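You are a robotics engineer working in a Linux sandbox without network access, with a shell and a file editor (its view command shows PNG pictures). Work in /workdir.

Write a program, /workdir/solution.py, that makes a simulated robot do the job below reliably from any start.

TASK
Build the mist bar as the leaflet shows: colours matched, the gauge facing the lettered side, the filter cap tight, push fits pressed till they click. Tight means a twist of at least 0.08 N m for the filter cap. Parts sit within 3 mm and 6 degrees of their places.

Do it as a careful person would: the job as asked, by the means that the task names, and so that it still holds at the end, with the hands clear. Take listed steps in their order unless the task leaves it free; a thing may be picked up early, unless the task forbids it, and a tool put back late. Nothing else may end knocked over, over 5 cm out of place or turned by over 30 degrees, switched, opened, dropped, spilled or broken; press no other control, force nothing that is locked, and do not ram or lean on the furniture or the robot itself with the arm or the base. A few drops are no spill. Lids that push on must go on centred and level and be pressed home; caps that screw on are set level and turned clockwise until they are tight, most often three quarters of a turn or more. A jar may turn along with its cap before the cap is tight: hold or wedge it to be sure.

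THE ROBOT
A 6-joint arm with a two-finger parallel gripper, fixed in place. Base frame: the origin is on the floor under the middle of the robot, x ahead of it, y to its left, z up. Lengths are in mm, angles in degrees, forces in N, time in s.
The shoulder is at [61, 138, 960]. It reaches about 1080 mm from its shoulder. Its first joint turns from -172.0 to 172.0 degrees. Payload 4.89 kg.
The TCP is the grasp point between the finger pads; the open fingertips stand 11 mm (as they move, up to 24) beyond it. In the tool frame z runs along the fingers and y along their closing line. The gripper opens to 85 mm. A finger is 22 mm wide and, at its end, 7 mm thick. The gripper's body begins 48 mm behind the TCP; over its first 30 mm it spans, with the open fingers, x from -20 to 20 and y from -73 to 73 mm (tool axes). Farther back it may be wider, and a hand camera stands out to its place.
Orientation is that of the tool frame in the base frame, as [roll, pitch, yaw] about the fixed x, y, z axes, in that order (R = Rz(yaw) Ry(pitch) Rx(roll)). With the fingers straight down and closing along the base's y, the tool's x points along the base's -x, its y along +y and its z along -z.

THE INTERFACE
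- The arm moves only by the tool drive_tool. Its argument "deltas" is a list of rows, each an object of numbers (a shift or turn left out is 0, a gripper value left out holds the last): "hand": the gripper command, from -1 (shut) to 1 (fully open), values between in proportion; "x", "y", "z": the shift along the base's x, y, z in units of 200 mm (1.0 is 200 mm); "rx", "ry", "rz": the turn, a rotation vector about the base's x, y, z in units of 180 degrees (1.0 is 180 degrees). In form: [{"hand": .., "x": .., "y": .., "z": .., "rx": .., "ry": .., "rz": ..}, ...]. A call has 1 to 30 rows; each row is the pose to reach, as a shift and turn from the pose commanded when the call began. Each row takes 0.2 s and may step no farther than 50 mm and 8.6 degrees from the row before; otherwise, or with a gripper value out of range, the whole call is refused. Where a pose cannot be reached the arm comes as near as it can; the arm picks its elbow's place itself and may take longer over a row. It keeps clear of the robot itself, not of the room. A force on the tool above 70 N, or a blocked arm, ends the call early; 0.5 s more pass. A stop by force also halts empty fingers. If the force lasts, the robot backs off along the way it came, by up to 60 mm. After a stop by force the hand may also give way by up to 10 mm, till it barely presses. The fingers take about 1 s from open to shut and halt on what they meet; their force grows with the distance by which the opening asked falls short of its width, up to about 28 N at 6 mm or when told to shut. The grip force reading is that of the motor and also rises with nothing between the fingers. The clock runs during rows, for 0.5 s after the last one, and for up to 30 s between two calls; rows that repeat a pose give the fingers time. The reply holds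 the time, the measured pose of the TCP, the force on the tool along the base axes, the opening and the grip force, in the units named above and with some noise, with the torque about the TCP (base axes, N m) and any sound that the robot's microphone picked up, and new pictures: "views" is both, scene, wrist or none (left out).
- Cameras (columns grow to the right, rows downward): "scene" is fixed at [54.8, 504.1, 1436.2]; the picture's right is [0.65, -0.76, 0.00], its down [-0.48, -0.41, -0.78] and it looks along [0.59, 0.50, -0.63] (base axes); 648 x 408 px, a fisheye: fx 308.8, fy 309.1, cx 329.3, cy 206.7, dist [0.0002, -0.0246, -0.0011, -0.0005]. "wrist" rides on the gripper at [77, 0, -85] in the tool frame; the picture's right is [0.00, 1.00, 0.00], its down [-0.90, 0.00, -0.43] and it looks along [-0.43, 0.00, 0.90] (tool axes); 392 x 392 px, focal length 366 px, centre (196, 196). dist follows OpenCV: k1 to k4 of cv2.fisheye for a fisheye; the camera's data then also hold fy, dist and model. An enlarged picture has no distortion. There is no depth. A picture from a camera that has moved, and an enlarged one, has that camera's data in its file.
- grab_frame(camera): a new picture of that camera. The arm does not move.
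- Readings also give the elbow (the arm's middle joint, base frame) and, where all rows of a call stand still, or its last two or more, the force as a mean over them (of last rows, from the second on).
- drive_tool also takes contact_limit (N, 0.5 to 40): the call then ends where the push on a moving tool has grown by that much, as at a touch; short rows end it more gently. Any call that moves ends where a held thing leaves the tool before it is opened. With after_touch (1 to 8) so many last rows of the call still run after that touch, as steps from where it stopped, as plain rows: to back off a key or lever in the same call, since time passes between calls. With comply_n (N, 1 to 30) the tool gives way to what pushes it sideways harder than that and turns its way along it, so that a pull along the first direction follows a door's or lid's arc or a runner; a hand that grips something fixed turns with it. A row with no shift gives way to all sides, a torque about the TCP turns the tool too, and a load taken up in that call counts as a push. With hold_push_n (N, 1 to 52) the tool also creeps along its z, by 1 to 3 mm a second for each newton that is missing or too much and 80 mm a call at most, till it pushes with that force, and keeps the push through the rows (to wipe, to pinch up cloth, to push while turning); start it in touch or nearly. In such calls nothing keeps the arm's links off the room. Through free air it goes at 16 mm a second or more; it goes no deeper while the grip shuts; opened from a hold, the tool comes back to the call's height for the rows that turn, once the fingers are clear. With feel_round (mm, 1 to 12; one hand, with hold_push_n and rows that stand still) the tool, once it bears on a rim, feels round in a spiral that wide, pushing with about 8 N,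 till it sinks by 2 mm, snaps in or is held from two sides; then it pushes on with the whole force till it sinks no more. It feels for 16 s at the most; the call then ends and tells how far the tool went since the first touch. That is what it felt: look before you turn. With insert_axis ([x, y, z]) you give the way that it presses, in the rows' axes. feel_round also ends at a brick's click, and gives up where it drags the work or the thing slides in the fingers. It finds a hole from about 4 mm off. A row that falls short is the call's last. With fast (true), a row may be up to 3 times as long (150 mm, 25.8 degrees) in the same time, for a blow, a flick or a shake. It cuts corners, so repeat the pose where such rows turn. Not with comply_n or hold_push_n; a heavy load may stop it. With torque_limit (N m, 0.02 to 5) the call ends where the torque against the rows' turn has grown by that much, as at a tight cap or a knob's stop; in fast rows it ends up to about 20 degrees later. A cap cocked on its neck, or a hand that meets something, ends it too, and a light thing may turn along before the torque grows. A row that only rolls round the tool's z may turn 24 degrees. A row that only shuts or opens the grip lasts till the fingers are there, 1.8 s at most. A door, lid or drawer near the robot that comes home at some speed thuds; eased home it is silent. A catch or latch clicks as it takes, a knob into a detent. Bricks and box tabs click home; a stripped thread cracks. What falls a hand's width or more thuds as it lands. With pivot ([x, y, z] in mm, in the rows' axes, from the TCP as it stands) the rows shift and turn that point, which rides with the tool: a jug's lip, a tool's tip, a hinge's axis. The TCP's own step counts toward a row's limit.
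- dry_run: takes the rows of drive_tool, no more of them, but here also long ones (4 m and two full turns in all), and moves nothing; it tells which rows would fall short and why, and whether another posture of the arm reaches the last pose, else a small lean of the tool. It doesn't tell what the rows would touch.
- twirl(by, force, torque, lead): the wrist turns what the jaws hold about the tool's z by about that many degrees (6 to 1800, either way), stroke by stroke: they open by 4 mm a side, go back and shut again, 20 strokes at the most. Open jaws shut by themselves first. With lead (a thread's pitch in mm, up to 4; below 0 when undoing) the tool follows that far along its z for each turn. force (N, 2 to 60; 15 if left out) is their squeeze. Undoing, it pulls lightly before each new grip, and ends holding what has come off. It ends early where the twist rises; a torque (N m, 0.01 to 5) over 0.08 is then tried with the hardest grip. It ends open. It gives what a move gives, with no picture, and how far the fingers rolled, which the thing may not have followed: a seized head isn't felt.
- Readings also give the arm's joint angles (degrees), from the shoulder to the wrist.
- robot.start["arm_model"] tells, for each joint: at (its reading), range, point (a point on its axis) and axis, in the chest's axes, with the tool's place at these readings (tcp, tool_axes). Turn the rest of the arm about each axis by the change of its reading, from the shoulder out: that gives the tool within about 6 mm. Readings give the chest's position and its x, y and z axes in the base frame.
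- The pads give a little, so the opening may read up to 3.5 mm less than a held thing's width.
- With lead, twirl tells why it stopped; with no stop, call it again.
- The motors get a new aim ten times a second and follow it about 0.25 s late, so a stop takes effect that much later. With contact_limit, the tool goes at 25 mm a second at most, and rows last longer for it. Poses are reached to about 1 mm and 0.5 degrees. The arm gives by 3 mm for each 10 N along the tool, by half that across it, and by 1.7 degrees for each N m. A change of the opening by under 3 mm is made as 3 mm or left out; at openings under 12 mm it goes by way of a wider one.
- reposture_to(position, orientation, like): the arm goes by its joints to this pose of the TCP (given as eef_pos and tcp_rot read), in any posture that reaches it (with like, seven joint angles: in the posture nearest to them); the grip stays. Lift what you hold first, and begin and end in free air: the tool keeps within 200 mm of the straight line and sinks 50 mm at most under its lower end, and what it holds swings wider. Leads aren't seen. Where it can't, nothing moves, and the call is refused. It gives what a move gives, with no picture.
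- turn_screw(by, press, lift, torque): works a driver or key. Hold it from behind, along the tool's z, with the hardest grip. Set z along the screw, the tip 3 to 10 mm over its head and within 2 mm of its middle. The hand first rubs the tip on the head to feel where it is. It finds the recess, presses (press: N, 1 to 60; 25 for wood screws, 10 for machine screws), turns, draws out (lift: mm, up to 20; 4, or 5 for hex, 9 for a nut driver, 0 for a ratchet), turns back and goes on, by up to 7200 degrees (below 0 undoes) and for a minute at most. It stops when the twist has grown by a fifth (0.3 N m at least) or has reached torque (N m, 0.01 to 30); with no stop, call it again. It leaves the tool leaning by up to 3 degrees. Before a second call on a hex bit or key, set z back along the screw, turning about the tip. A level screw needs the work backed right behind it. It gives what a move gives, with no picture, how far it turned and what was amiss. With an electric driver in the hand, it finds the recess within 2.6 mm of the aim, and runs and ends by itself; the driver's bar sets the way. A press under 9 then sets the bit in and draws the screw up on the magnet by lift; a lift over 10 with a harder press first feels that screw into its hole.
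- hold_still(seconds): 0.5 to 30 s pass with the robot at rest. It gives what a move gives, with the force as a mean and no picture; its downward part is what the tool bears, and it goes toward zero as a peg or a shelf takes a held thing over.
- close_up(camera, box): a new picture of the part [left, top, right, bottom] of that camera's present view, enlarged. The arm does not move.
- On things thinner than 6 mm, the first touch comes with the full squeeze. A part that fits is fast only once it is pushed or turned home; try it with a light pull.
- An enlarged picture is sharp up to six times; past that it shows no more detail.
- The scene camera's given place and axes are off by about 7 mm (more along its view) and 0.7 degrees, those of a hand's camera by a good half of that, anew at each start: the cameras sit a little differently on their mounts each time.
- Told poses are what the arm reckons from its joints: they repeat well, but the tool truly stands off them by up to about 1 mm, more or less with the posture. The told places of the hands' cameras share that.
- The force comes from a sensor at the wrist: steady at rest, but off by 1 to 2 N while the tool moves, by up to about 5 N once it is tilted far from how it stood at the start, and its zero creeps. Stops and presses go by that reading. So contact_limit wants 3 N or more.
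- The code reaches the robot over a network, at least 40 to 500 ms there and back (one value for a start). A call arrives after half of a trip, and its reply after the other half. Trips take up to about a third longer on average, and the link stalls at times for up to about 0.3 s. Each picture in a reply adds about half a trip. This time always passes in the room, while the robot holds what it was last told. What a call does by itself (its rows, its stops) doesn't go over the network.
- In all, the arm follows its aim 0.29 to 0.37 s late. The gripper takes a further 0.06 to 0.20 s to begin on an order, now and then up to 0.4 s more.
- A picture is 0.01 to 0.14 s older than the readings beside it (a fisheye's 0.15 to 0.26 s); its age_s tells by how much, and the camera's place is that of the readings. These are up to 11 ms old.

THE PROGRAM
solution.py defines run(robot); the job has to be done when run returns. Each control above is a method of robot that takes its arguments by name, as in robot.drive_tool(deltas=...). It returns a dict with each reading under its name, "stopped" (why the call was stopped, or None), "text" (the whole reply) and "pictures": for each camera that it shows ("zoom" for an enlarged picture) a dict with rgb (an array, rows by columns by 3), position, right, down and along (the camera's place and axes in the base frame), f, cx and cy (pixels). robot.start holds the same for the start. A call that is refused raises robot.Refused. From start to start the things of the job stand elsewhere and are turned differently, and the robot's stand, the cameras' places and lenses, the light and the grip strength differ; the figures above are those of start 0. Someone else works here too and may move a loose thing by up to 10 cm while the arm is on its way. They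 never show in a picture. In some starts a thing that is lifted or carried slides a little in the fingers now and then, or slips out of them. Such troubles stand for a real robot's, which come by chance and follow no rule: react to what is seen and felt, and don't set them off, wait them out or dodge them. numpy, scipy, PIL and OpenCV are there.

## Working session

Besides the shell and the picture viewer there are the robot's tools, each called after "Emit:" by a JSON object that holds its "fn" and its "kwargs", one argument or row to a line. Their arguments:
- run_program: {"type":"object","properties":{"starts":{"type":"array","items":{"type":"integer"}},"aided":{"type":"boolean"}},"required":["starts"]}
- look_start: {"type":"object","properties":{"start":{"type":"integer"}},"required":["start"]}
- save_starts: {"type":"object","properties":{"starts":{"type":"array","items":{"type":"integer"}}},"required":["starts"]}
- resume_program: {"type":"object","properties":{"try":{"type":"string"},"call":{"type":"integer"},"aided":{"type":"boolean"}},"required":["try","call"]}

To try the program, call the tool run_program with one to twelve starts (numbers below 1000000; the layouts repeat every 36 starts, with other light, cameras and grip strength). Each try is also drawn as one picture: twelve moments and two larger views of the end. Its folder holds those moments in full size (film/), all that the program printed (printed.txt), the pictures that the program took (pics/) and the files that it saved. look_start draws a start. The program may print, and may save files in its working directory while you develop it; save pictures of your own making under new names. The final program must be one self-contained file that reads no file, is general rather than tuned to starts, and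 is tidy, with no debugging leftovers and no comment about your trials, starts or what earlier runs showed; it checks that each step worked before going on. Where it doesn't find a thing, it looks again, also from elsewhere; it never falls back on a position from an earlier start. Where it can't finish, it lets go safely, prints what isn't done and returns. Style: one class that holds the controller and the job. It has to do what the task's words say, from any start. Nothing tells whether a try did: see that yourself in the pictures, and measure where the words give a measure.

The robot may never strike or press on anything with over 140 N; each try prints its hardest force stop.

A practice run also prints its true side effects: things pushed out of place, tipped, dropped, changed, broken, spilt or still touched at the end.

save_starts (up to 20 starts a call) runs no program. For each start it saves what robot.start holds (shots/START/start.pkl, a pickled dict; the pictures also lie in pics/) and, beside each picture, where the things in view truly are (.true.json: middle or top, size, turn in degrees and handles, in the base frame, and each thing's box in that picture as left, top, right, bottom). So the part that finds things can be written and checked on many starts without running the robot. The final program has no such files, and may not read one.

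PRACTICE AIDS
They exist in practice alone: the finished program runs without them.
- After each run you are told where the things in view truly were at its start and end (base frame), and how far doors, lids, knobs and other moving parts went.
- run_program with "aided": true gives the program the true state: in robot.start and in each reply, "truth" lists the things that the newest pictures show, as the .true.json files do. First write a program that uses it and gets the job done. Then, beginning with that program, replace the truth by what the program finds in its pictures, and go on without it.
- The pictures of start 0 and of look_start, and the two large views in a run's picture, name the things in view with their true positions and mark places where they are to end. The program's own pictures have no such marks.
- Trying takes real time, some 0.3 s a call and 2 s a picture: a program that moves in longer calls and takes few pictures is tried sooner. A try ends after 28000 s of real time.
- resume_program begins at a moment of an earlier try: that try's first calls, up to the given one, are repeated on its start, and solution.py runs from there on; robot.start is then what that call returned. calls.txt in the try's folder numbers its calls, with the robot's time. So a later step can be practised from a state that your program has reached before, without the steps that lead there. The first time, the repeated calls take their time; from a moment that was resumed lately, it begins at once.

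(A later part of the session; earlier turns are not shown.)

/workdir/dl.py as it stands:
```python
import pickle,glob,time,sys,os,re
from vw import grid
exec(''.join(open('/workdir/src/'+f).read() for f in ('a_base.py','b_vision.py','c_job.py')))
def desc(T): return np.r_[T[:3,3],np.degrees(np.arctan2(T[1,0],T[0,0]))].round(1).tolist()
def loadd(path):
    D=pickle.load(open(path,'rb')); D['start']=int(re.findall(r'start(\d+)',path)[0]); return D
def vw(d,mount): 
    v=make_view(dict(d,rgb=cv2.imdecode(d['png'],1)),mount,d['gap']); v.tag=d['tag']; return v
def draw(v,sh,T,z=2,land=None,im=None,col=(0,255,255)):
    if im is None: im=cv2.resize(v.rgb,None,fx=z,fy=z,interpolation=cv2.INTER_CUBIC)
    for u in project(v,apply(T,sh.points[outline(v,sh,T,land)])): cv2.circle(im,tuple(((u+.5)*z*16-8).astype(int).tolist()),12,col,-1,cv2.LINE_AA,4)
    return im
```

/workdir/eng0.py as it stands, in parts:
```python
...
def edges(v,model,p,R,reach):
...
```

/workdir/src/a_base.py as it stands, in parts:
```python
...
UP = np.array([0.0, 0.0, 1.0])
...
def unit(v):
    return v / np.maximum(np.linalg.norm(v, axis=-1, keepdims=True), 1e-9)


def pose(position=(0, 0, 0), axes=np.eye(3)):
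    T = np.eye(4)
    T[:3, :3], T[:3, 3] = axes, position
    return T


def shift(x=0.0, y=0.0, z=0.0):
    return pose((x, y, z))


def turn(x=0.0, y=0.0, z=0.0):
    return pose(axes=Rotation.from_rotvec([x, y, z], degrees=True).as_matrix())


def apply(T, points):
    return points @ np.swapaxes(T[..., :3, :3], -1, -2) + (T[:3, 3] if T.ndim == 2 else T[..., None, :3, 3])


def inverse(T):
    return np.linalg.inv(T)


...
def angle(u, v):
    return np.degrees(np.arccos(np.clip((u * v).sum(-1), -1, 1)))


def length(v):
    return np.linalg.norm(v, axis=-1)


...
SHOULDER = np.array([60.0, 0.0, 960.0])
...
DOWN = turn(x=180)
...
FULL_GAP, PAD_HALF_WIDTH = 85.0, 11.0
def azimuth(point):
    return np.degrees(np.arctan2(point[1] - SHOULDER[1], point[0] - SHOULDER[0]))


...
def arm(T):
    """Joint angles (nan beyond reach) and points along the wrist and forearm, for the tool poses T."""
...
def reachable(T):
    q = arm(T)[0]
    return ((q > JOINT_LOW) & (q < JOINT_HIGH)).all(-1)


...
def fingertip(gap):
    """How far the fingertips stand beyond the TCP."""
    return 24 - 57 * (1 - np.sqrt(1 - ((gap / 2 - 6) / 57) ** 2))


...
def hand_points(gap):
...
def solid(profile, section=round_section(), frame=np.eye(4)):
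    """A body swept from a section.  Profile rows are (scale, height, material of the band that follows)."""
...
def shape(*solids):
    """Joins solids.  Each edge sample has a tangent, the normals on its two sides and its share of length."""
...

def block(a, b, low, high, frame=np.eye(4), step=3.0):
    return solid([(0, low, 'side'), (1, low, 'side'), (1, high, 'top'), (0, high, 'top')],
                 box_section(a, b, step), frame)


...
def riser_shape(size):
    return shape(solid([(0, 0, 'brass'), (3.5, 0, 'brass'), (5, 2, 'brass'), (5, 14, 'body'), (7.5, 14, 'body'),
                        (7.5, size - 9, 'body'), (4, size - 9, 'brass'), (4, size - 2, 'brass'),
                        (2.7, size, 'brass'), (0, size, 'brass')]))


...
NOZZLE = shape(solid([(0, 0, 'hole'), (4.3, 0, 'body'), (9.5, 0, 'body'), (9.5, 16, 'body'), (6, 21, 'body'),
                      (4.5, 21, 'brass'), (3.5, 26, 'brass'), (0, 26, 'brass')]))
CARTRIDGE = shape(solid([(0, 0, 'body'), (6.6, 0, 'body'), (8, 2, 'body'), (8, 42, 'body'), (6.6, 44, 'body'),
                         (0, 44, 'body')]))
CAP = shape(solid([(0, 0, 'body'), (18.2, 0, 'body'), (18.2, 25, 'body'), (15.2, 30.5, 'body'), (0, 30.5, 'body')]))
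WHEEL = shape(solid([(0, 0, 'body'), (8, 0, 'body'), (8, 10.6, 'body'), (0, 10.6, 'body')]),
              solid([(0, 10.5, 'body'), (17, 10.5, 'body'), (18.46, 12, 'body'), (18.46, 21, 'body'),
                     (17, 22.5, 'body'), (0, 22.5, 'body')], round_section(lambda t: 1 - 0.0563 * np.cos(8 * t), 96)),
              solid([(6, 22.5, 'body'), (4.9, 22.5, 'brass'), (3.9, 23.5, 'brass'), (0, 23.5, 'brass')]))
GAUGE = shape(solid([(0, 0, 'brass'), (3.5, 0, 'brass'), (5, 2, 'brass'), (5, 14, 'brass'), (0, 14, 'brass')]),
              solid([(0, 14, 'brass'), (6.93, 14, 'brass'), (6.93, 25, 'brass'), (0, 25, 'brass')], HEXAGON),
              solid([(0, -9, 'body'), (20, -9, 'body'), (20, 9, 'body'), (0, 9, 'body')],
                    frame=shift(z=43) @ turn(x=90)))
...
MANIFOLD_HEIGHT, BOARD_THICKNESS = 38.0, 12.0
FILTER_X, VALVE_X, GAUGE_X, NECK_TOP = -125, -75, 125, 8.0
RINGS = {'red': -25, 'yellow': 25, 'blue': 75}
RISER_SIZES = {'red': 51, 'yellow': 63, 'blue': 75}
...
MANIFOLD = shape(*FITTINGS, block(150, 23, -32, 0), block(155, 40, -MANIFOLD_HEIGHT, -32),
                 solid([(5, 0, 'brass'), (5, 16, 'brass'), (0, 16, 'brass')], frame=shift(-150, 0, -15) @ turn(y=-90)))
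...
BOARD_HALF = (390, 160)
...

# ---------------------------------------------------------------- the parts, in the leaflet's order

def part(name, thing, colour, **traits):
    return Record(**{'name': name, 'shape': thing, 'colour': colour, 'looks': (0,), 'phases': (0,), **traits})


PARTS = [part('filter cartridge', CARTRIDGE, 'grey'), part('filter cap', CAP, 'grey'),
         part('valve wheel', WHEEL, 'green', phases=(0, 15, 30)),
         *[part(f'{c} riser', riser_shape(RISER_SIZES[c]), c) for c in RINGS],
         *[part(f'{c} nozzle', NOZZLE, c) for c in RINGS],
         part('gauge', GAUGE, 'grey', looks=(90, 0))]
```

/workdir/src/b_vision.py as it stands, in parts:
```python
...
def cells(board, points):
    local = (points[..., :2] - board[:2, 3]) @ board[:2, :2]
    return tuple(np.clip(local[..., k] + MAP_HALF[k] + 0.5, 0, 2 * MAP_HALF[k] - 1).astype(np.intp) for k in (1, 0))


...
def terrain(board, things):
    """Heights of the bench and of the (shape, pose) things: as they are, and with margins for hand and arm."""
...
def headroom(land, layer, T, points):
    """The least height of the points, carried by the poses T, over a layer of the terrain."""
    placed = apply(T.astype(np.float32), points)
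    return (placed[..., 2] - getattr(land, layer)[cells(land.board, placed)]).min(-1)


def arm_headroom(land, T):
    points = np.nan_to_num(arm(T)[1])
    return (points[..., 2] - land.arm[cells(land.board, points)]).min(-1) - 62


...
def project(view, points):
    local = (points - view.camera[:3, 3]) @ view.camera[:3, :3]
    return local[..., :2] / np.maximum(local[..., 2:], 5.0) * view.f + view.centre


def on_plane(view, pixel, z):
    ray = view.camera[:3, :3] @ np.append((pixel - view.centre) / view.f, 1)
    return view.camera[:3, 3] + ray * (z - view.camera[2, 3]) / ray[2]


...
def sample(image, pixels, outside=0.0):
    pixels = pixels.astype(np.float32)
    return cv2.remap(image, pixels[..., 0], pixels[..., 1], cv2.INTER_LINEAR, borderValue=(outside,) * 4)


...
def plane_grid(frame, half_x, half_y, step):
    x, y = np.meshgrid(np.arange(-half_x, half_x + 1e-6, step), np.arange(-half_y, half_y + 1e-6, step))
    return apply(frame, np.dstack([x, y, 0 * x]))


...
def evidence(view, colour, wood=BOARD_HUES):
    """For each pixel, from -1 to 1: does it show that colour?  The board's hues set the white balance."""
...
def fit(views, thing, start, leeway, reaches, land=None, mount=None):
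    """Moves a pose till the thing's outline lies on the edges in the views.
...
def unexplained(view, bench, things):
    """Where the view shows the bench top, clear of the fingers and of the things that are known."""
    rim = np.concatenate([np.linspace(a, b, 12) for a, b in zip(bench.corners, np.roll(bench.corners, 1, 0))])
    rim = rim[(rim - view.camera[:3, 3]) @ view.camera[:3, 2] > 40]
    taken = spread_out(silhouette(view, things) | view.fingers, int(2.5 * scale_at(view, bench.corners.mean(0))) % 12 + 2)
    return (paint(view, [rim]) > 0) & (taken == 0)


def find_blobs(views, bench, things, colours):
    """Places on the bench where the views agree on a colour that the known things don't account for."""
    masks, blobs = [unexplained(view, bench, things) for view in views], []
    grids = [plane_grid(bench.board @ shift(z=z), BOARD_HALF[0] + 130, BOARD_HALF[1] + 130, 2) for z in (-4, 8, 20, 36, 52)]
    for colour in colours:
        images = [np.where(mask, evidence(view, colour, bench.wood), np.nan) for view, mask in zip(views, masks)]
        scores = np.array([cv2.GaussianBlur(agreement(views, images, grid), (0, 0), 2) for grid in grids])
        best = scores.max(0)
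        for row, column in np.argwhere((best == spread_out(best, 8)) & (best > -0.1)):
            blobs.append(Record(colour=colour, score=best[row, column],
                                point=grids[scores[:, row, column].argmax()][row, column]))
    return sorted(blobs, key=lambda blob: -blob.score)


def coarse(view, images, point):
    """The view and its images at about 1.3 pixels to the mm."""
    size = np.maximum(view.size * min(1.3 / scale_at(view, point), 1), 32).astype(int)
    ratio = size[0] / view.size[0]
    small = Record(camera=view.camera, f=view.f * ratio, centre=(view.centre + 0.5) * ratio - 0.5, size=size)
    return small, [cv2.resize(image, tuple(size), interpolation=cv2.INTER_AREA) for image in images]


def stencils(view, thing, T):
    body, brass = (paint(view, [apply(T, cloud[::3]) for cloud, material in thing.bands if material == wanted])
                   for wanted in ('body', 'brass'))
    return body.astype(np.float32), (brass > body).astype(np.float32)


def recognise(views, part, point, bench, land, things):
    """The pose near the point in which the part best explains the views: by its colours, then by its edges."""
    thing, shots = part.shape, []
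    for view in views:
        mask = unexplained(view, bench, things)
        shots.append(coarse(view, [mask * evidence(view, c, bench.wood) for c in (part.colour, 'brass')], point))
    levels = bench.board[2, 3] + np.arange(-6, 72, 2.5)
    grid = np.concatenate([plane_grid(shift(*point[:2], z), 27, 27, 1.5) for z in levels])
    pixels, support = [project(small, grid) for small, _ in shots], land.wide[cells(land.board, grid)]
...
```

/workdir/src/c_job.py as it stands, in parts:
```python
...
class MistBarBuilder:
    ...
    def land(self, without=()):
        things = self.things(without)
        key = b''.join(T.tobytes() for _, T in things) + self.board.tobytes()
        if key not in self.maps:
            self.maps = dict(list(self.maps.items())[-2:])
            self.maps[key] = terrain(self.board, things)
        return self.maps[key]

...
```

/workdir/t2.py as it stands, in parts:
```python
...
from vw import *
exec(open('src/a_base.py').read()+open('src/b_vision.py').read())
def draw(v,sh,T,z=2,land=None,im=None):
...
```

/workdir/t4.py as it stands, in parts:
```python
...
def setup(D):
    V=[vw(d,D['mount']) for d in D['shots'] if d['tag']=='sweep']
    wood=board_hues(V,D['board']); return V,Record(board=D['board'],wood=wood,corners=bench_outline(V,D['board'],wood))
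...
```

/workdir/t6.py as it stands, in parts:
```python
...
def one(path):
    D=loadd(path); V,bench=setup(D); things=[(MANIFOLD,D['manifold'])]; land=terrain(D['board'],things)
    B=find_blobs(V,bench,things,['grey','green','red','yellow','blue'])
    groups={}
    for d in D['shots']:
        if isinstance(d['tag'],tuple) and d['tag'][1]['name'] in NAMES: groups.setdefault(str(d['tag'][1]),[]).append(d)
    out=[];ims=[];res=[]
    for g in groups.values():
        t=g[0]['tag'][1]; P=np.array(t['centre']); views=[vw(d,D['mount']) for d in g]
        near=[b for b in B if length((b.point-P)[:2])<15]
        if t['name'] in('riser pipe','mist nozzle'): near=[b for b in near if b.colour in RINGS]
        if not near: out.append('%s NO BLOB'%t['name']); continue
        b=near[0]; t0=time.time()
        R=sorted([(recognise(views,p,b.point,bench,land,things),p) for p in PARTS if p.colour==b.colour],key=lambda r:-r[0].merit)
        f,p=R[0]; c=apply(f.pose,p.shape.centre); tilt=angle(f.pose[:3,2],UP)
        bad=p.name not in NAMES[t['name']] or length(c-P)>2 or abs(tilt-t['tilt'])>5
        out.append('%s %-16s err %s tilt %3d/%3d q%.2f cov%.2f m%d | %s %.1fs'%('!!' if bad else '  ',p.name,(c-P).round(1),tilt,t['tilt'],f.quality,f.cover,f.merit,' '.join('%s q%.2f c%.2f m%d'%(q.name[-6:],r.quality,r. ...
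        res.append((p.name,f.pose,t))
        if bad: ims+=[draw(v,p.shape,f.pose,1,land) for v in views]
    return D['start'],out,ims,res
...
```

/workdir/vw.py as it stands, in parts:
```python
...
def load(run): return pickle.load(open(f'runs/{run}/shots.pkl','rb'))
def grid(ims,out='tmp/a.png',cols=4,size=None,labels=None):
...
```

```bash
cd /workdir; sed -i 's/(best > -0.1)/(best > 0.05)/' src/b_vision.py; cp tmp/a.png tmp/b.png; python t4.py | cut -c1-260; cat > t5.py <<'E'
exec(open('/workdir/t4.py').read().split("if __name__")[0])
ims=[]
for path in sorted(glob.glob('runs/01[23]_*/data.pkl')):
    D=loadd(path)
    for d in D['shots']:
        if isinstance(d['tag'],tuple) and d['tag'][1]['name']=='filter cartridge' and d['tag'][1]['tilt']>30: ims.append(vw(d,D['mount']).rgb[70:-70,70:-70])
grid(ims[:6],cols=6,size=300,out='tmp/c.png')
a=cv2.imread('tmp/b.png');c=cv2.imread('tmp/c.png');cv2.imwrite('tmp/a.png',np.vstack([a,cv2.resize(c,(1800,c.shape[0]))]))
E
python t5.py
```

```text
21 4.1s gre:0.93/9 gre:0.87/1 blu:0.85/4 yel:0.84/1 red:0.82/1 red:0.80/1 gre:0.72/0 gre:0.62/9 yel:0.53/3 yel:0.41/18 blu:0.26/1
108 3.8s gre:0.89/5 gre:0.89/7 yel:0.86/2 red:0.84/3 gre:0.84/2 blu:0.82/4 red:0.81/2 yel:0.75/1 gre:0.73/3 blu:0.53/1 yel:0.17/14 gre:0.13![ 390 -242] yel:0.10/14 gre:0.08![-494 -192] gre:0.06![ 340 -242] gre:0.06![-490  -46]
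109 3.1s gre:0.93/11 gre:0.87/1 yel:0.82/3 red:0.80/4 blu:0.78/1 red:0.70/2 gre:0.65/0 gre:0.53/10 yel:0.52/4 blu:0.18/3 gre:0.08/5 yel:0.08![-206   14]
111 3.0s gre:0.91/0 yel:0.88/1 gre:0.87![226 280] gre:0.85/2 red:0.82/4 gre:0.79/6 yel:0.78/1 red:0.78/1 blu:0.77/1 gre:0.74/2 yel:0.65/4 gre:0.64![172 230] blu:0.56/0 gre:0.54![-458 -212] gre:0.40![-452  284] gre:0.36![-454  270] yel:0.29/16 gre:0.26![ 448 -2
113 2.8s gre:0.89/3 gre:0.87/12 yel:0.85/1 gre:0.84/6 red:0.83/3 blu:0.83/3 gre:0.81/15 gre:0.81/0 red:0.78/3 yel:0.62/0 blu:0.54/1 yel:0.12/18 yel:0.11/1 gre:0.09![-508 -198] gre:0.05![-498  -50]
116 3.3s gre:0.91/12 gre:0.91/2 red:0.86/3 yel:0.84/1 blu:0.83/3 gre:0.83/6 red:0.82/1 gre:0.76/1 yel:0.71/0 yel:0.69/2 blu:0.46/1 gre:0.39![168 290] yel:0.18/16 blu:0.12/10
118 3.6s gre:0.91/11 gre:0.89/2 yel:0.88/3 red:0.84/5 blu:0.81/2 gre:0.79/9 red:0.77/1 gre:0.70/1 yel:0.69/0 blu:0.39/1 yel:0.17/0 yel:0.12/14
122 2.8s gre:0.91/9 red:0.88/5 yel:0.88/2 gre:0.87/1 blu:0.84/2 gre:0.82/6 red:0.82/4 gre:0.74![144 290] gre:0.72/0 yel:0.32/1 yel:0.25/16 yel:0.11/3 blu:0.10/1
123 3.0s gre:0.93/1 gre:0.83/4 red:0.82/2 red:0.82/3 blu:0.81/4 gre:0.80/10 yel:0.79/0 gre:0.72/2 yel:0.52/2 blu:0.33/2 yel:0.18/13 yel:0.14/2 gre:0.06/2
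130 3.7s gre:0.91/10 gre:0.87/2 yel:0.85/3 red:0.85/1 gre:0.84/0 blu:0.82/3 gre:0.81/7 red:0.80/3 blu:0.55/0 yel:0.51/2 yel:0.38/18 yel:0.35/1 yel:0.14/20 gre:0.13![-168  256] gre:0.13![-172  288]
132 3.5s gre:0.85/12 blu:0.85/2 red:0.83/2 gre:0.83/0 yel:0.79/1 gre:0.78/1 red:0.78/4 gre:0.77/2 yel:0.71/1 yel:0.34/2 blu:0.30/2 yel:0.15/13 gre:0.12![ 442 -214] gre:0.07/8
138 3.2s gre:0.91/13 gre:0.91/2 red:0.87/3 yel:0.86/4 gre:0.85/2 yel:0.79/8 red:0.77/3 gre:0.75/3 blu:0.72/2 yel:0.51/1 blu:0.40/3 yel:0.33/12 blu:0.07/5
139 3.6s gre:0.88/3 blu:0.85/2 red:0.82/3 gre:0.80/11 red:0.78/4 gre:0.77/12 yel:0.72/0 gre:0.69/8 gre:0.66/12 yel:0.46/2 blu:0.39/1 yel:0.27/9 gre:0.22![ 430 -242] yel:0.21/1 gre:0.21![168 290] gre:0.20![-472 -212] gre:0.18![-472 -238] gre:0.12![118 278] gre:
```

View /workdir/tmp/a.png

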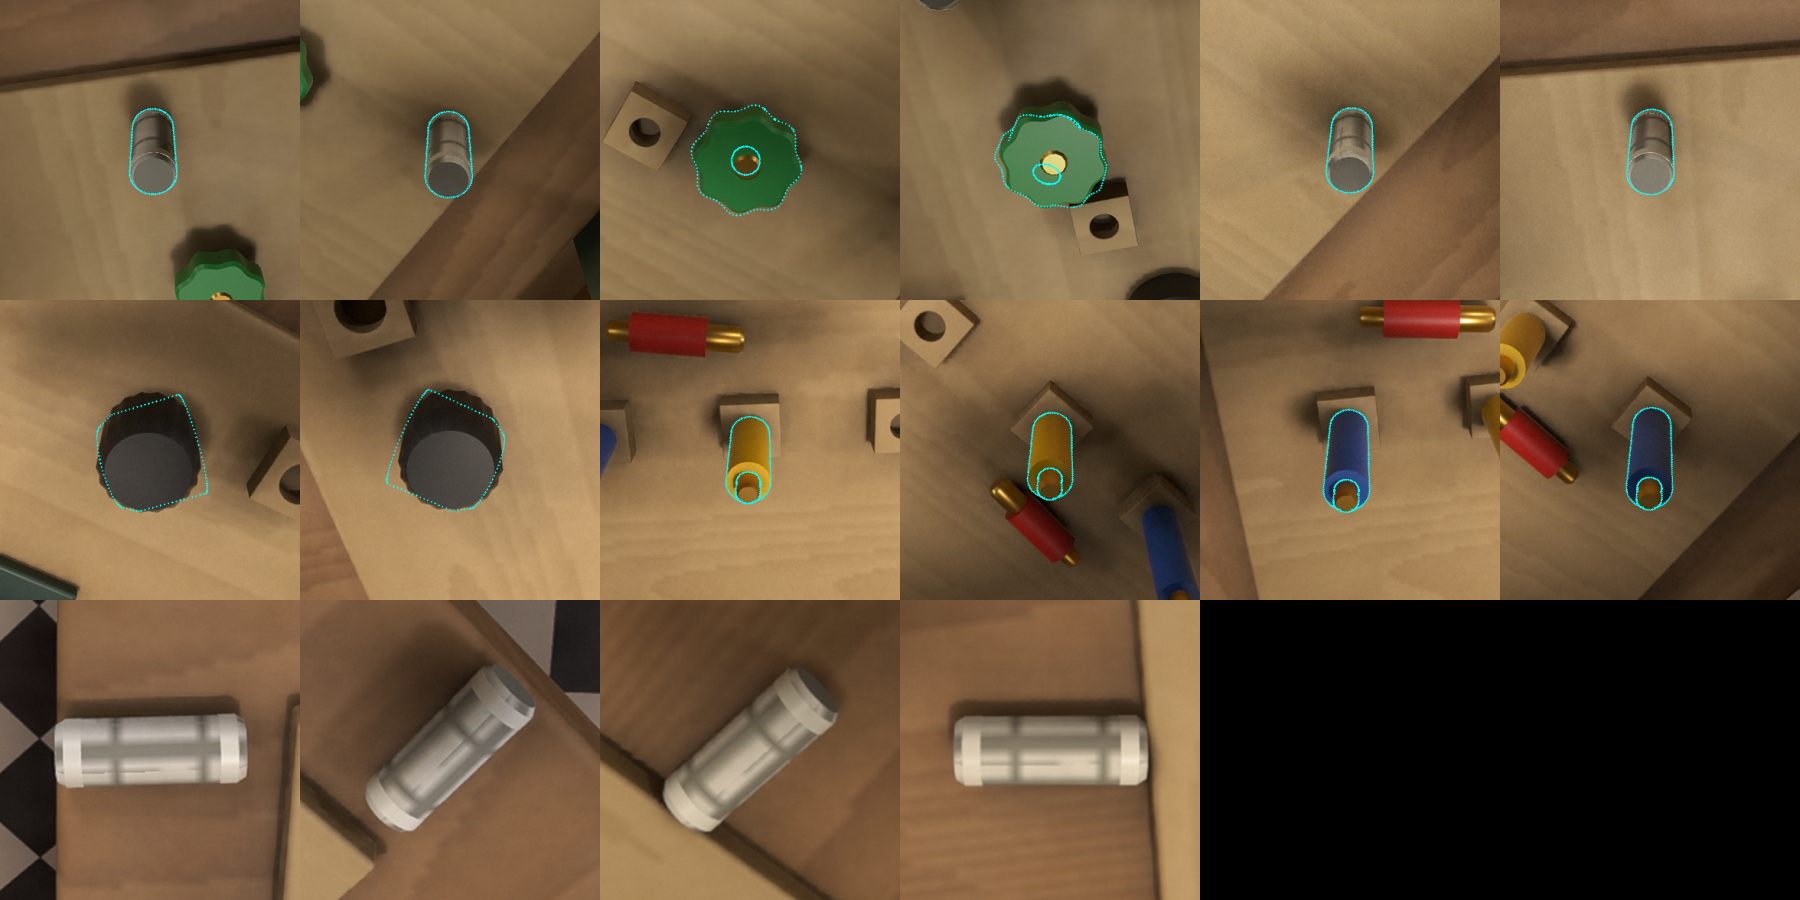

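```bash
cd /workdir
python - <<'E'
s=open('src/b_vision.py').read()
a=s.index('def recognise')
s=s[:a]+'''def appraise(found, part, shots):
    """Adds how much of the part's colours a fit covers, what share of its area that is, and its merit in all."""
    layers = [pair for small, images in shots for pair in zip(images, stencils(small, part.shape, found.pose))]
    gain = sum((image * stencil).sum() for image, stencil in layers)
    found.cover = gain / (1 + sum((abs(image) * stencil).sum() for image, stencil in layers))
    found.merit, found.part = gain * (0.2 + found.quality), part
    return found


def colour_shots(views, part, point, bench, things):
    masks = [unexplained(view, bench, things) for view in views]
    return [coarse(view, [mask * evidence(view, c, bench.wood) for c in (part.colour, 'brass')], point)
            for view, mask in zip(views, masks)]


def recognise(views, part, point, bench, land, things):
    """The pose near the point in which the part best explains the views: by its colours, then by its edges."""
    thing, shots = part.shape, colour_shots(views, part, point, bench, things)
    levels = bench.board[2, 3] + np.arange(-6, 72, 2.5)
    grid = np.concatenate([plane_grid(shift(*point[:2], z), 27, 27, 1.5) for z in levels])
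    pixels, support = [project(small, grid) for small, _ in shots], land.wide[cells(land.board, grid)]

    def guess(T):
        score = 0
        for (small, images), at in zip(shots, pixels):
            masks = stencils(small, thing, shift(*on_plane(small, small.size // 2, point[2])) @ T)
            score += sample(sum(cv2.filter2D(image, -1, mask, borderType=cv2.BORDER_CONSTANT)
                                for image, mask in zip(images, masks) if mask.any()), at)
        low = grid[..., 2] + apply(T, thing.points)[:, 2].min()
        score = np.where((low > bench.board[2, 3] - BOARD_THICKNESS - 3) & (low < support + 6), score, -np.inf)
        return score.max(), shift(*grid.reshape(-1, 3)[score.argmax()]) @ T

    fits = []
    for tilt, spin in product((0, 24, 48, 70, 90, 110, 132, 156, 180), part.looks):
        bearings = np.linspace(0, 360, max(1, round(24 * np.sin(np.radians(tilt)))), endpoint=False)
        start = max((guess(turn(z=b) @ turn(y=tilt) @ turn(z=spin) @ shift(*-thing.centre)) for b in bearings),
                    key=lambda pair: pair[0])[1]
        starts = [start @ turn(z=phase) for phase in part.phases] + [start @ end_over_end(thing)] * (tilt == 90)
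        fits += [fit(views, thing, T, (4, 4, 4, 15, 15, 15), (4, 3, 2, 1.2), land) for T in starts]
    fits = sorted((appraise(found, part, shots) for found in fits), key=lambda found: -found.merit)
    fits = [fit(views, thing, found.pose, (4, 4, 4, 15, 15, 15), (3, 2, 1.5, 1, 0.7), land) for found in fits[:3]]
    return max((appraise(found, part, shots) for found in fits), key=lambda found: found.merit)


def settled(thing, T, board):
    """The pose, set square on the board or the bench where it nearly is so."""
    up, centre = T[2, :3], shift(*thing.centre)
    square = unit(np.where(abs(up) < 0.09, 0, up))
    T = T @ centre @ turn(*np.degrees(np.cross(square, up))) @ inverse(centre)
    low = apply(T, thing.points)[:, 2].min() - board[2, 3]
    return next((shift(z=level - low) @ T for level in (0, -BOARD_THICKNESS) if abs(level - low) < 3), T)
'''
open('src/b_vision.py','w').write(s)

s=open('src/a_base.py').read()
s=s.replace('''def block(a, b''','''def end_over_end(thing):
    return shift(*thing.centre) @ turn(y=180) @ shift(*-thing.centre)


def block(a, b''')
a=s.index("# ---------------------------------------------------------------- the parts, in the")
s=s[:a]+'''# ---------------------------------------------------------------- the parts, in the leaflet's order

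LEANS = (0, 15, 30, 38, 45, 52, 60, 75, 90, 110, 135, 180)


def grip(width, low, high, across=0.0, frame=np.eye(4), leans=LEANS, cost=0.0):
    """Grasps that close along the frame's y on a patch: from low to high on its z, and `across` to each side."""
    x, z = np.meshgrid(np.arange(-across, across + 0.1), np.arange(low, high + 0.1))
    patch, tip, grasps = np.column_stack([x.ravel(), 0 * x.ravel(), z.ravel()]), fingertip(width), []
    for lean, side in product(leans, (1, -1)):
        T = turn(y=side * lean) @ DOWN
        corners = apply(T, np.array([(PAD_HALF_WIDTH, 0, tip), (-PAD_HALF_WIDTH, 0, tip)]))
        for beyond, lowest in product((4, 5.5, 7, 11, 15), np.linspace(low - 16, high - 3, 9)):
            G = shift(-side * beyond - side * (side * corners[:, 0]).min(), 0, lowest - corners[:, 2].min()) @ T
            points = apply(inverse(G), patch)
            inside = np.min([PAD_HALF_WIDTH - abs(points[:, 0]), tip - points[:, 2], points[:, 2] - tip + 34], 0)
            if inside.max() > 2.7:
                touch = patch[inside > 0]
                grasps.append(Record(pose=frame @ G, width=width, middle=apply(frame, touch.mean(0)),
                                     cost=cost + 6 / inside.max() + 12 / (1 + length(np.ptp(touch, axis=0)))))
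    return grasps


def end_grips(size, radius):
    return [grasp for side in (90, -90)
            for grasp in grip(size, -radius, radius, radius, shift(z=size / 2) @ turn(x=side), (15,), 1.0)]


def part(name, thing, colour, seat, entry, grasps, **traits):
    """A part meets its seat's mouth `entry` mm above the seat, and looks alike after each `step` of spin."""
    for grasp in grasps:
        grasp.cost += length(grasp.middle - thing.centre) / 25
    usual = dict(joint='push', step=15, stands=True, reversible=False, looks=(0,), phases=(0,))
    return Record(name=name, shape=thing, colour=colour, seat=seat, entry=entry, grasps=grasps, **usual | traits)


DIAL = shift(z=43)
PARTS = [part('filter cartridge', CARTRIDGE, 'grey', shift(x=FILTER_X, z=-20), 28,
              grip(16, 2, 42) + end_grips(44, 4), joint='drop', reversible=True),
         part('filter cap', CAP, 'grey', shift(x=FILTER_X, z=6.5), 17.5,
              grip(36, 1, 25) + end_grips(30.5, 10), joint='screw'),
         part('valve wheel', WHEEL, 'green', shift(x=VALVE_X, z=7) @ turn(z=22.5), 11,
              grip(36.5, 12, 21, 3) + end_grips(23.5, 3), step=45, phases=(0, 15, 30)),
         *[part(f'{colour} riser', riser_shape(size), colour, shift(x=RINGS[colour], z=-14), 14,
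                grip(15, 14, size - 9) + end_grips(size, 2), stands=False) for colour, size in RISER_SIZES.items()],
         *[part(f'{colour} nozzle', NOZZLE, colour, shift(x=RINGS[colour], z=size - 23), 9,
                grip(19, 0, 16) + end_grips(26, 3)) for colour, size in RISER_SIZES.items()],
         part('gauge', GAUGE, 'grey', shift(x=GAUGE_X, z=-14), 14,
              [grasp for spin in (0, 180) for grasp in
               grip(18, -12, 12, 12, DIAL @ turn(z=spin), LEANS[:7]) + grip(40, -1, 1, 8, DIAL @ turn(z=spin + 90))
               + sum((grip(40, -1, 1, 8, DIAL @ turn(y=skew) @ turn(z=spin + 90), (45, 60, 90, 120), 1.0)
                      for skew in (-45, 45)), [])],
              step=360, stands=False, looks=(90, 0))]
'''
open('src/a_base.py','w').write(s)
E
cat > src/b2_plan.py <<'E'


# ---------------------------------------------------------------- choosing grasps

def raised(T, height):
    return shift(z=height) @ T


def in_batches(function, poses):
    return np.concatenate([function(poses[k:k + 100]) for k in range(0, len(poses), 100)] + [np.zeros(0)])


def lookalikes(part, T):
    """The poses in which the part looks as it does at T; a round part's begin with its y level."""
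    first = np.degrees(np.arctan2(T[2, 1], T[2, 0])) if part.step < 45 else 0
    flips = [np.eye(4)] + [end_over_end(part.shape)] * part.reversible
    return np.array([T @ turn(z=first + spin) @ flip for spin in range(0, 360, part.step) for flip in flips])


def hand_cost(tools, width, without, within):
    """What it costs to open and shut the hand at these poses (inf where it can't), and how wide to open it.

    The terrain is given without the part and with it.
    """
    q = np.nan_to_num(arm(tools)[0])
    tilt, skew = angle(tools[:, :3, 2], -UP), abs(angle(tools[:, :3, 1], UP) - 90)
    cost = (tilt / 45) ** 2 + skew / 12 + (q[:, 5] / 150) ** 4 + np.maximum(25 - q[:, 2], 0) / 15
    free = np.flatnonzero((tilt < 72) & (skew < 33) & reachable(tools) & reachable(raised(tools, 55)))
    free = free[arm_headroom(without, tools[free]) > 0]
    shut = hand_points(width)
    free = free[in_batches(lambda T: headroom(without, 'near', T, shut), tools[free]) > 1]
    best, opening = np.full(len(tools), np.inf), np.zeros(len(tools))
    for slack, surcharge in ((16, 0), (9, 1.0)):
        gap = min(width + slack, FULL_GAP)
        hand = hand_points(gap)
        room = in_batches(lambda T: headroom(within, 'near', T, hand), tools[free])
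        index, room = free[room > 1], room[room > 1]
        margin = in_batches(lambda T: headroom(without, 'wide', T, hand), tools[index])
        total = cost[index] + surcharge + np.maximum(4 - room, 0) / 3 + np.clip(1 - margin, 0, 2.5)
        better = total < best[index]
        best[index[better]], opening[index[better]] = total[better], gap
        free = free[best[free] > cost[free] + 1.0]
    return best, opening


def holds(part, T, board, things):
    """For each of the part's grasps, the best way to use it on the part at T: its cost, the pose and the opening."""
    without, within = terrain(board, things), terrain(board, things + [(part.shape, T)])
    poses, widths = lookalikes(part, T), np.array([grasp.width for grasp in part.grasps])
    tools = poses @ np.array([grasp.pose for grasp in part.grasps])[:, None]
    cost, opening = np.zeros((2,) + tools.shape[:2])
    for width in set(widths):
        group = widths == width
        results = hand_cost(tools[group].reshape(-1, 4, 4), width, without, within)
        cost[group], opening[group] = (result.reshape(-1, len(poses)) for result in results)
    best = cost.argmin(1)
    return Record(cost=cost.min(1), poses=poses[best], openings=opening[np.arange(len(best)), best])


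def free_spots(land, near):
    """Two open places on the board, within easy reach and not far from a point."""
    grid = plane_grid(land.board, *BOARD_HALF, 4)
    clear = np.pad(land.wide[cells(land.board, grid)] < land.board[2, 3] + 1, 1)
    room = 4 * cv2.distanceTransform(clear.astype(np.uint8), cv2.DIST_L2, 3)[1:-1, 1:-1]
    merit = np.minimum(room, 65) - abs(length(grid - SHOULDER) - 680) / 12 - length(grid - near) / 40
    merit[room < 38] -= 100
    first = grid.reshape(-1, 3)[merit.argmax()]
    merit[length(grid - first) < 150] = -np.inf
    return [first, grid.reshape(-1, 3)[merit.argmax()]]


def resting_poses(part, spot):
    """The ways in which the part can be laid down at the spot."""
    lying = [turn(z=azimuth(spot) + bearing) @ turn(x=side) for bearing in range(0, 360, 45)
             for side in ((90, -90) if part.step == 360 else (90,))]
    poses = [T @ shift(*-part.shape.centre) for T in lying + [np.eye(4)] * part.stands]
    return [shift(*spot - apply(T, part.shape.points)[:, 2].min() * UP) @ T for T in poses]


def next_hop(costs, grasp_costs):
    """From the first stop, the next stop and the grasp on the cheapest way to the last one, and that way's cost."""
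    hops = costs[:, None] + costs + grasp_costs
    fares = hops.min(2) + 4
    rest = np.append(fares[:-1, -1], 0)
    for _ in range(2):
        rest = np.minimum(rest, (fares + rest).min(1))
    stop = 1 + (fares[0] + rest)[1:].argmin()
    return stop, hops[0, stop].argmin(), fares[0, stop] + rest[stop]
E
sed -i "s/('a_base.py','b_vision.py','c_job.py')/('a_base.py','b_vision.py','b2_plan.py','c_job.py')/" dl.py
python - <<'E'
import time;t=time.time()
exec(open('/workdir/dl.py').read())
print(time.time()-t,[(p.name,len(p.grasps)) for p in PARTS])
E
sed -i "s/bad=p.name not in NAMES\[t\['name'\]\] or length(c-P)>2 or abs(tilt-t\['tilt'\])>5/tilt=min(tilt,180-tilt) if p.reversible else tilt; bad=p.name not in NAMES[t['name']] or length(c-P)>2.6 or abs(tilt-t['tilt'])>5 or f.quality<.55 or f.cover<.3/" t6.py
time OMP_NUM_THREADS=1 python t6.py 13 | cut -c1-200
```

```text
3.2758631706237793 [('filter cartridge', 1014), ('filter cap', 962), ('valve wheel', 970), ('red riser', 980), ('yellow riser', 1010), ('blue riser', 1016), ('red nozzle', 912), ('yellow nozzle', 912), ('blue nozzle', 912), ('gauge', 4152)]
21

108

109
!! blue riser       err [-0.3 -0.1 -0.6] tilt   0/  0 q0.91 cov0.23 m355 | nozzle q0.24 c0.32 m141 7.0s
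111

113

116

118
!! filter cap       err [-0.9  0.6 -4. ] tilt 179/  0 q0.75 cov0.44 m1472 | tridge q0.18 c0.90 m587 gauge q0.21 c0.37 m517 10.9s
!! blue riser       err [-0.3  0.1  0.8] tilt   0/  0 q0.87 cov0.21 m371 | nozzle q0.25 c0.29 m155 7.5s
122
!! blue riser       err [0.4 0.2 0.5] tilt   0/  0 q0.91 cov0.27 m518 | nozzle q0.23 c0.36 m191 7.4s
123
!! filter cap       err [ 0.4 -0.2 -4.4] tilt 179/  0 q0.71 cov0.53 m1873 | gauge q0.24 c0.51 m819 tridge q0.19 c0.91 m695 11.0s
!! blue riser       err [ 0.7 -0.2  0.2] tilt   0/  0 q0.88 cov0.25 m458 | nozzle q0.25 c0.36 m195 6.1s
130

132

138
!! blue riser       err [-0.2  1.9  0.8] tilt   0/  0 q0.89 cov0.29 m532 | nozzle q0.26 c0.39 m215 6.3s
139
!! filter cap       err [ 0.5 -0.6 -3.5] tilt 179/  0 q0.74 cov0.57 m2286 | gauge q0.47 c0.48 m1423 tridge q0.16 c0.92 m723 11.3s
real	9m25.412s
user	15m51.050s
sys	0m1.377s
```

```bash
cd /workdir; python - <<'E'
s=open('src/a_base.py').read()
s=s.replace("""CAP = shape(solid([(0, 0, 'body'), (18.2, 0, 'body'), (18.2, 25, 'body'), (15.2, 30.5, 'body'), (0, 30.5, 'body')]))""",
"""CAP = shape(solid([(0, 0, 'hole'), (12.5, 0, 'body'), (18.2, 0, 'body'), (18.2, 25, 'body'), (15.2, 30.5, 'top'),
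                   (0, 30.5, 'top')]))""")
open('src/a_base.py','w').write(s)
s=open('src/b_vision.py').read()
s=s.replace('''    fits = sorted((appraise(found, part, shots) for found in fits), key=lambda found: -found.merit)
    fits = [fit(views, thing, found.pose, (4, 4, 4, 15, 15, 15), (3, 2, 1.5, 1, 0.7), land) for found in fits[:3]]
    return max((appraise(found, part, shots) for found in fits), key=lambda found: found.merit)
''','''    fits = sorted((appraise(found, part, shots, bench.board) for found in fits), key=lambda found: -found.merit)
    fits = [fit(views, thing, found.pose, (4, 4, 4, 15, 15, 15), (3, 2, 1.5, 1, 0.7), land) for found in fits[:3]]
    return max((appraise(found, part, shots, bench.board) for found in fits), key=lambda found: found.merit)
''')
s=s.replace('''def appraise(found, part, shots):
    """Adds how much of the part's colours a fit covers, what share of its area that is, and its merit in all."""''','''def appraise(found, part, shots, board):
    """Adds to a fit how well it covers the part's colours, and its merit, which is less if it is sunk in the bench."""''')
s=s.replace('''    found.merit, found.part = gain * (0.2 + found.quality), part
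''','''    points = apply(inverse(board) @ found.pose, part.shape.points)
    sunk = (np.where((abs(points[:, :2]) + 4 < BOARD_HALF).all(1), 0, -BOARD_THICKNESS) - points[:, 2]).max()
    found.merit, found.part = gain * (0.2 + found.quality) / max(1, sunk / 2), part
''')
open('src/b_vision.py','w').write(s)
E
cat > t7.py <<'E'
exec(open('/workdir/t4.py').read().split("if __name__")[0])
import cProfile,pstats
cv2.setNumThreads(1)
BY={p.name:p for p in PARTS}
D=loadd('runs/013_start118/data.pkl'); V,bench=setup(D); things=[(MANIFOLD,D['manifold'])]; land=terrain(D['board'],things)
g=[d for d in D['shots'] if isinstance(d['tag'],tuple) and d['tag'][1]['name']=='filter cap']
views=[vw(d,D['mount']) for d in g]; P=np.array(g[0]['tag'][1]['centre'])
pr=cProfile.Profile(); pr.enable()
R=[recognise(views,p,P,bench,land,things) for p in PARTS if p.colour=='grey']
pr.disable(); pstats.Stats(pr).sort_stats('cumtime').print_stats(16)
for r in R: print(r.part.name,r.quality,r.cover,r.merit,angle(r.pose[:3,2],UP))
RES=pickle.load(open('tmp/res.pkl','rb'))[118]
loose={n:settled(BY[n].shape,T,D['board']) for n,T,t in RES}
for n,T in loose.items():
    t0=time.time(); h=holds(BY[n],T,D['board'],things+[(BY[m].shape,U) for m,U in loose.items() if m!=n]); print(n,'%.1fs'%(time.time()-t0),np.isfinite(h.cost).sum(),h.cost.min().round(2))
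E
OMP_NUM_THREADS=1 python t7.py | cut -c1-150 | grep -v '^$'
```

```text
         411535 function calls (411526 primitive calls) in 10.849 seconds
   Ordered by: cumulative time
   List reduced from 208 to 16 due to restriction <16>
   ncalls  tottime  percall  cumtime  percall filename:lineno(function)
        3    0.005    0.002   10.849    3.616 <string>:681(recognise)
  534/525    0.004    0.000    7.622    0.015 {built-in method builtins.max}
      548    0.017    0.000    7.610    0.014 <string>:701(<genexpr>)
      512    0.282    0.001    7.523    0.015 <string>:688(guess)
     1327    0.065    0.000    6.093    0.005 {built-in method builtins.sum}
     2535    0.013    0.000    6.013    0.002 <string>:692(<genexpr>)
     1511    5.917    0.004    5.917    0.004 {filter2D}
       49    0.067    0.001    3.028    0.062 <string>:504(fit)
      410    0.187    0.000    1.787    0.004 <string>:469(outline)
      410    0.146    0.000    1.051    0.003 <string>:459(buried)
     1844    0.019    0.000    0.847    0.000 <string>:411(sample)
      410    0.196    0.000    0.773    0.002 <string>:484(find_edges)
     1844    0.677    0.000    0.677    0.000 {remap}
    14029    0.544    0.000    0.544    0.000 {method 'reduce' of 'numpy.ufunc' objects}
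     1610    0.007    0.000    0.469    0.000 <string>:53(length)
filter cartridge 0.16660104351939806 0.90096474 434.72442456668165 30.917733170932593
filter cap 0.756535342471854 0.45139235 1770.3133897790563 0.1610866692051829
gauge 0.17590321687679694 0.35768914 588.355528881992 146.45249209697545
filter cartridge 4.0s 383 0.0
filter cap 1.1s 75 0.0
valve wheel 1.4s 139 0.0
gauge 0.7s 695 0.01
red nozzle 0.6s 307 0.0
red riser 0.8s 124 0.0
yellow nozzle 0.7s 261 0.0
yellow riser 2.9s 275 0.0
blue riser 3.5s 277 0.0
blue nozzle 0.8s 92 0.06
```

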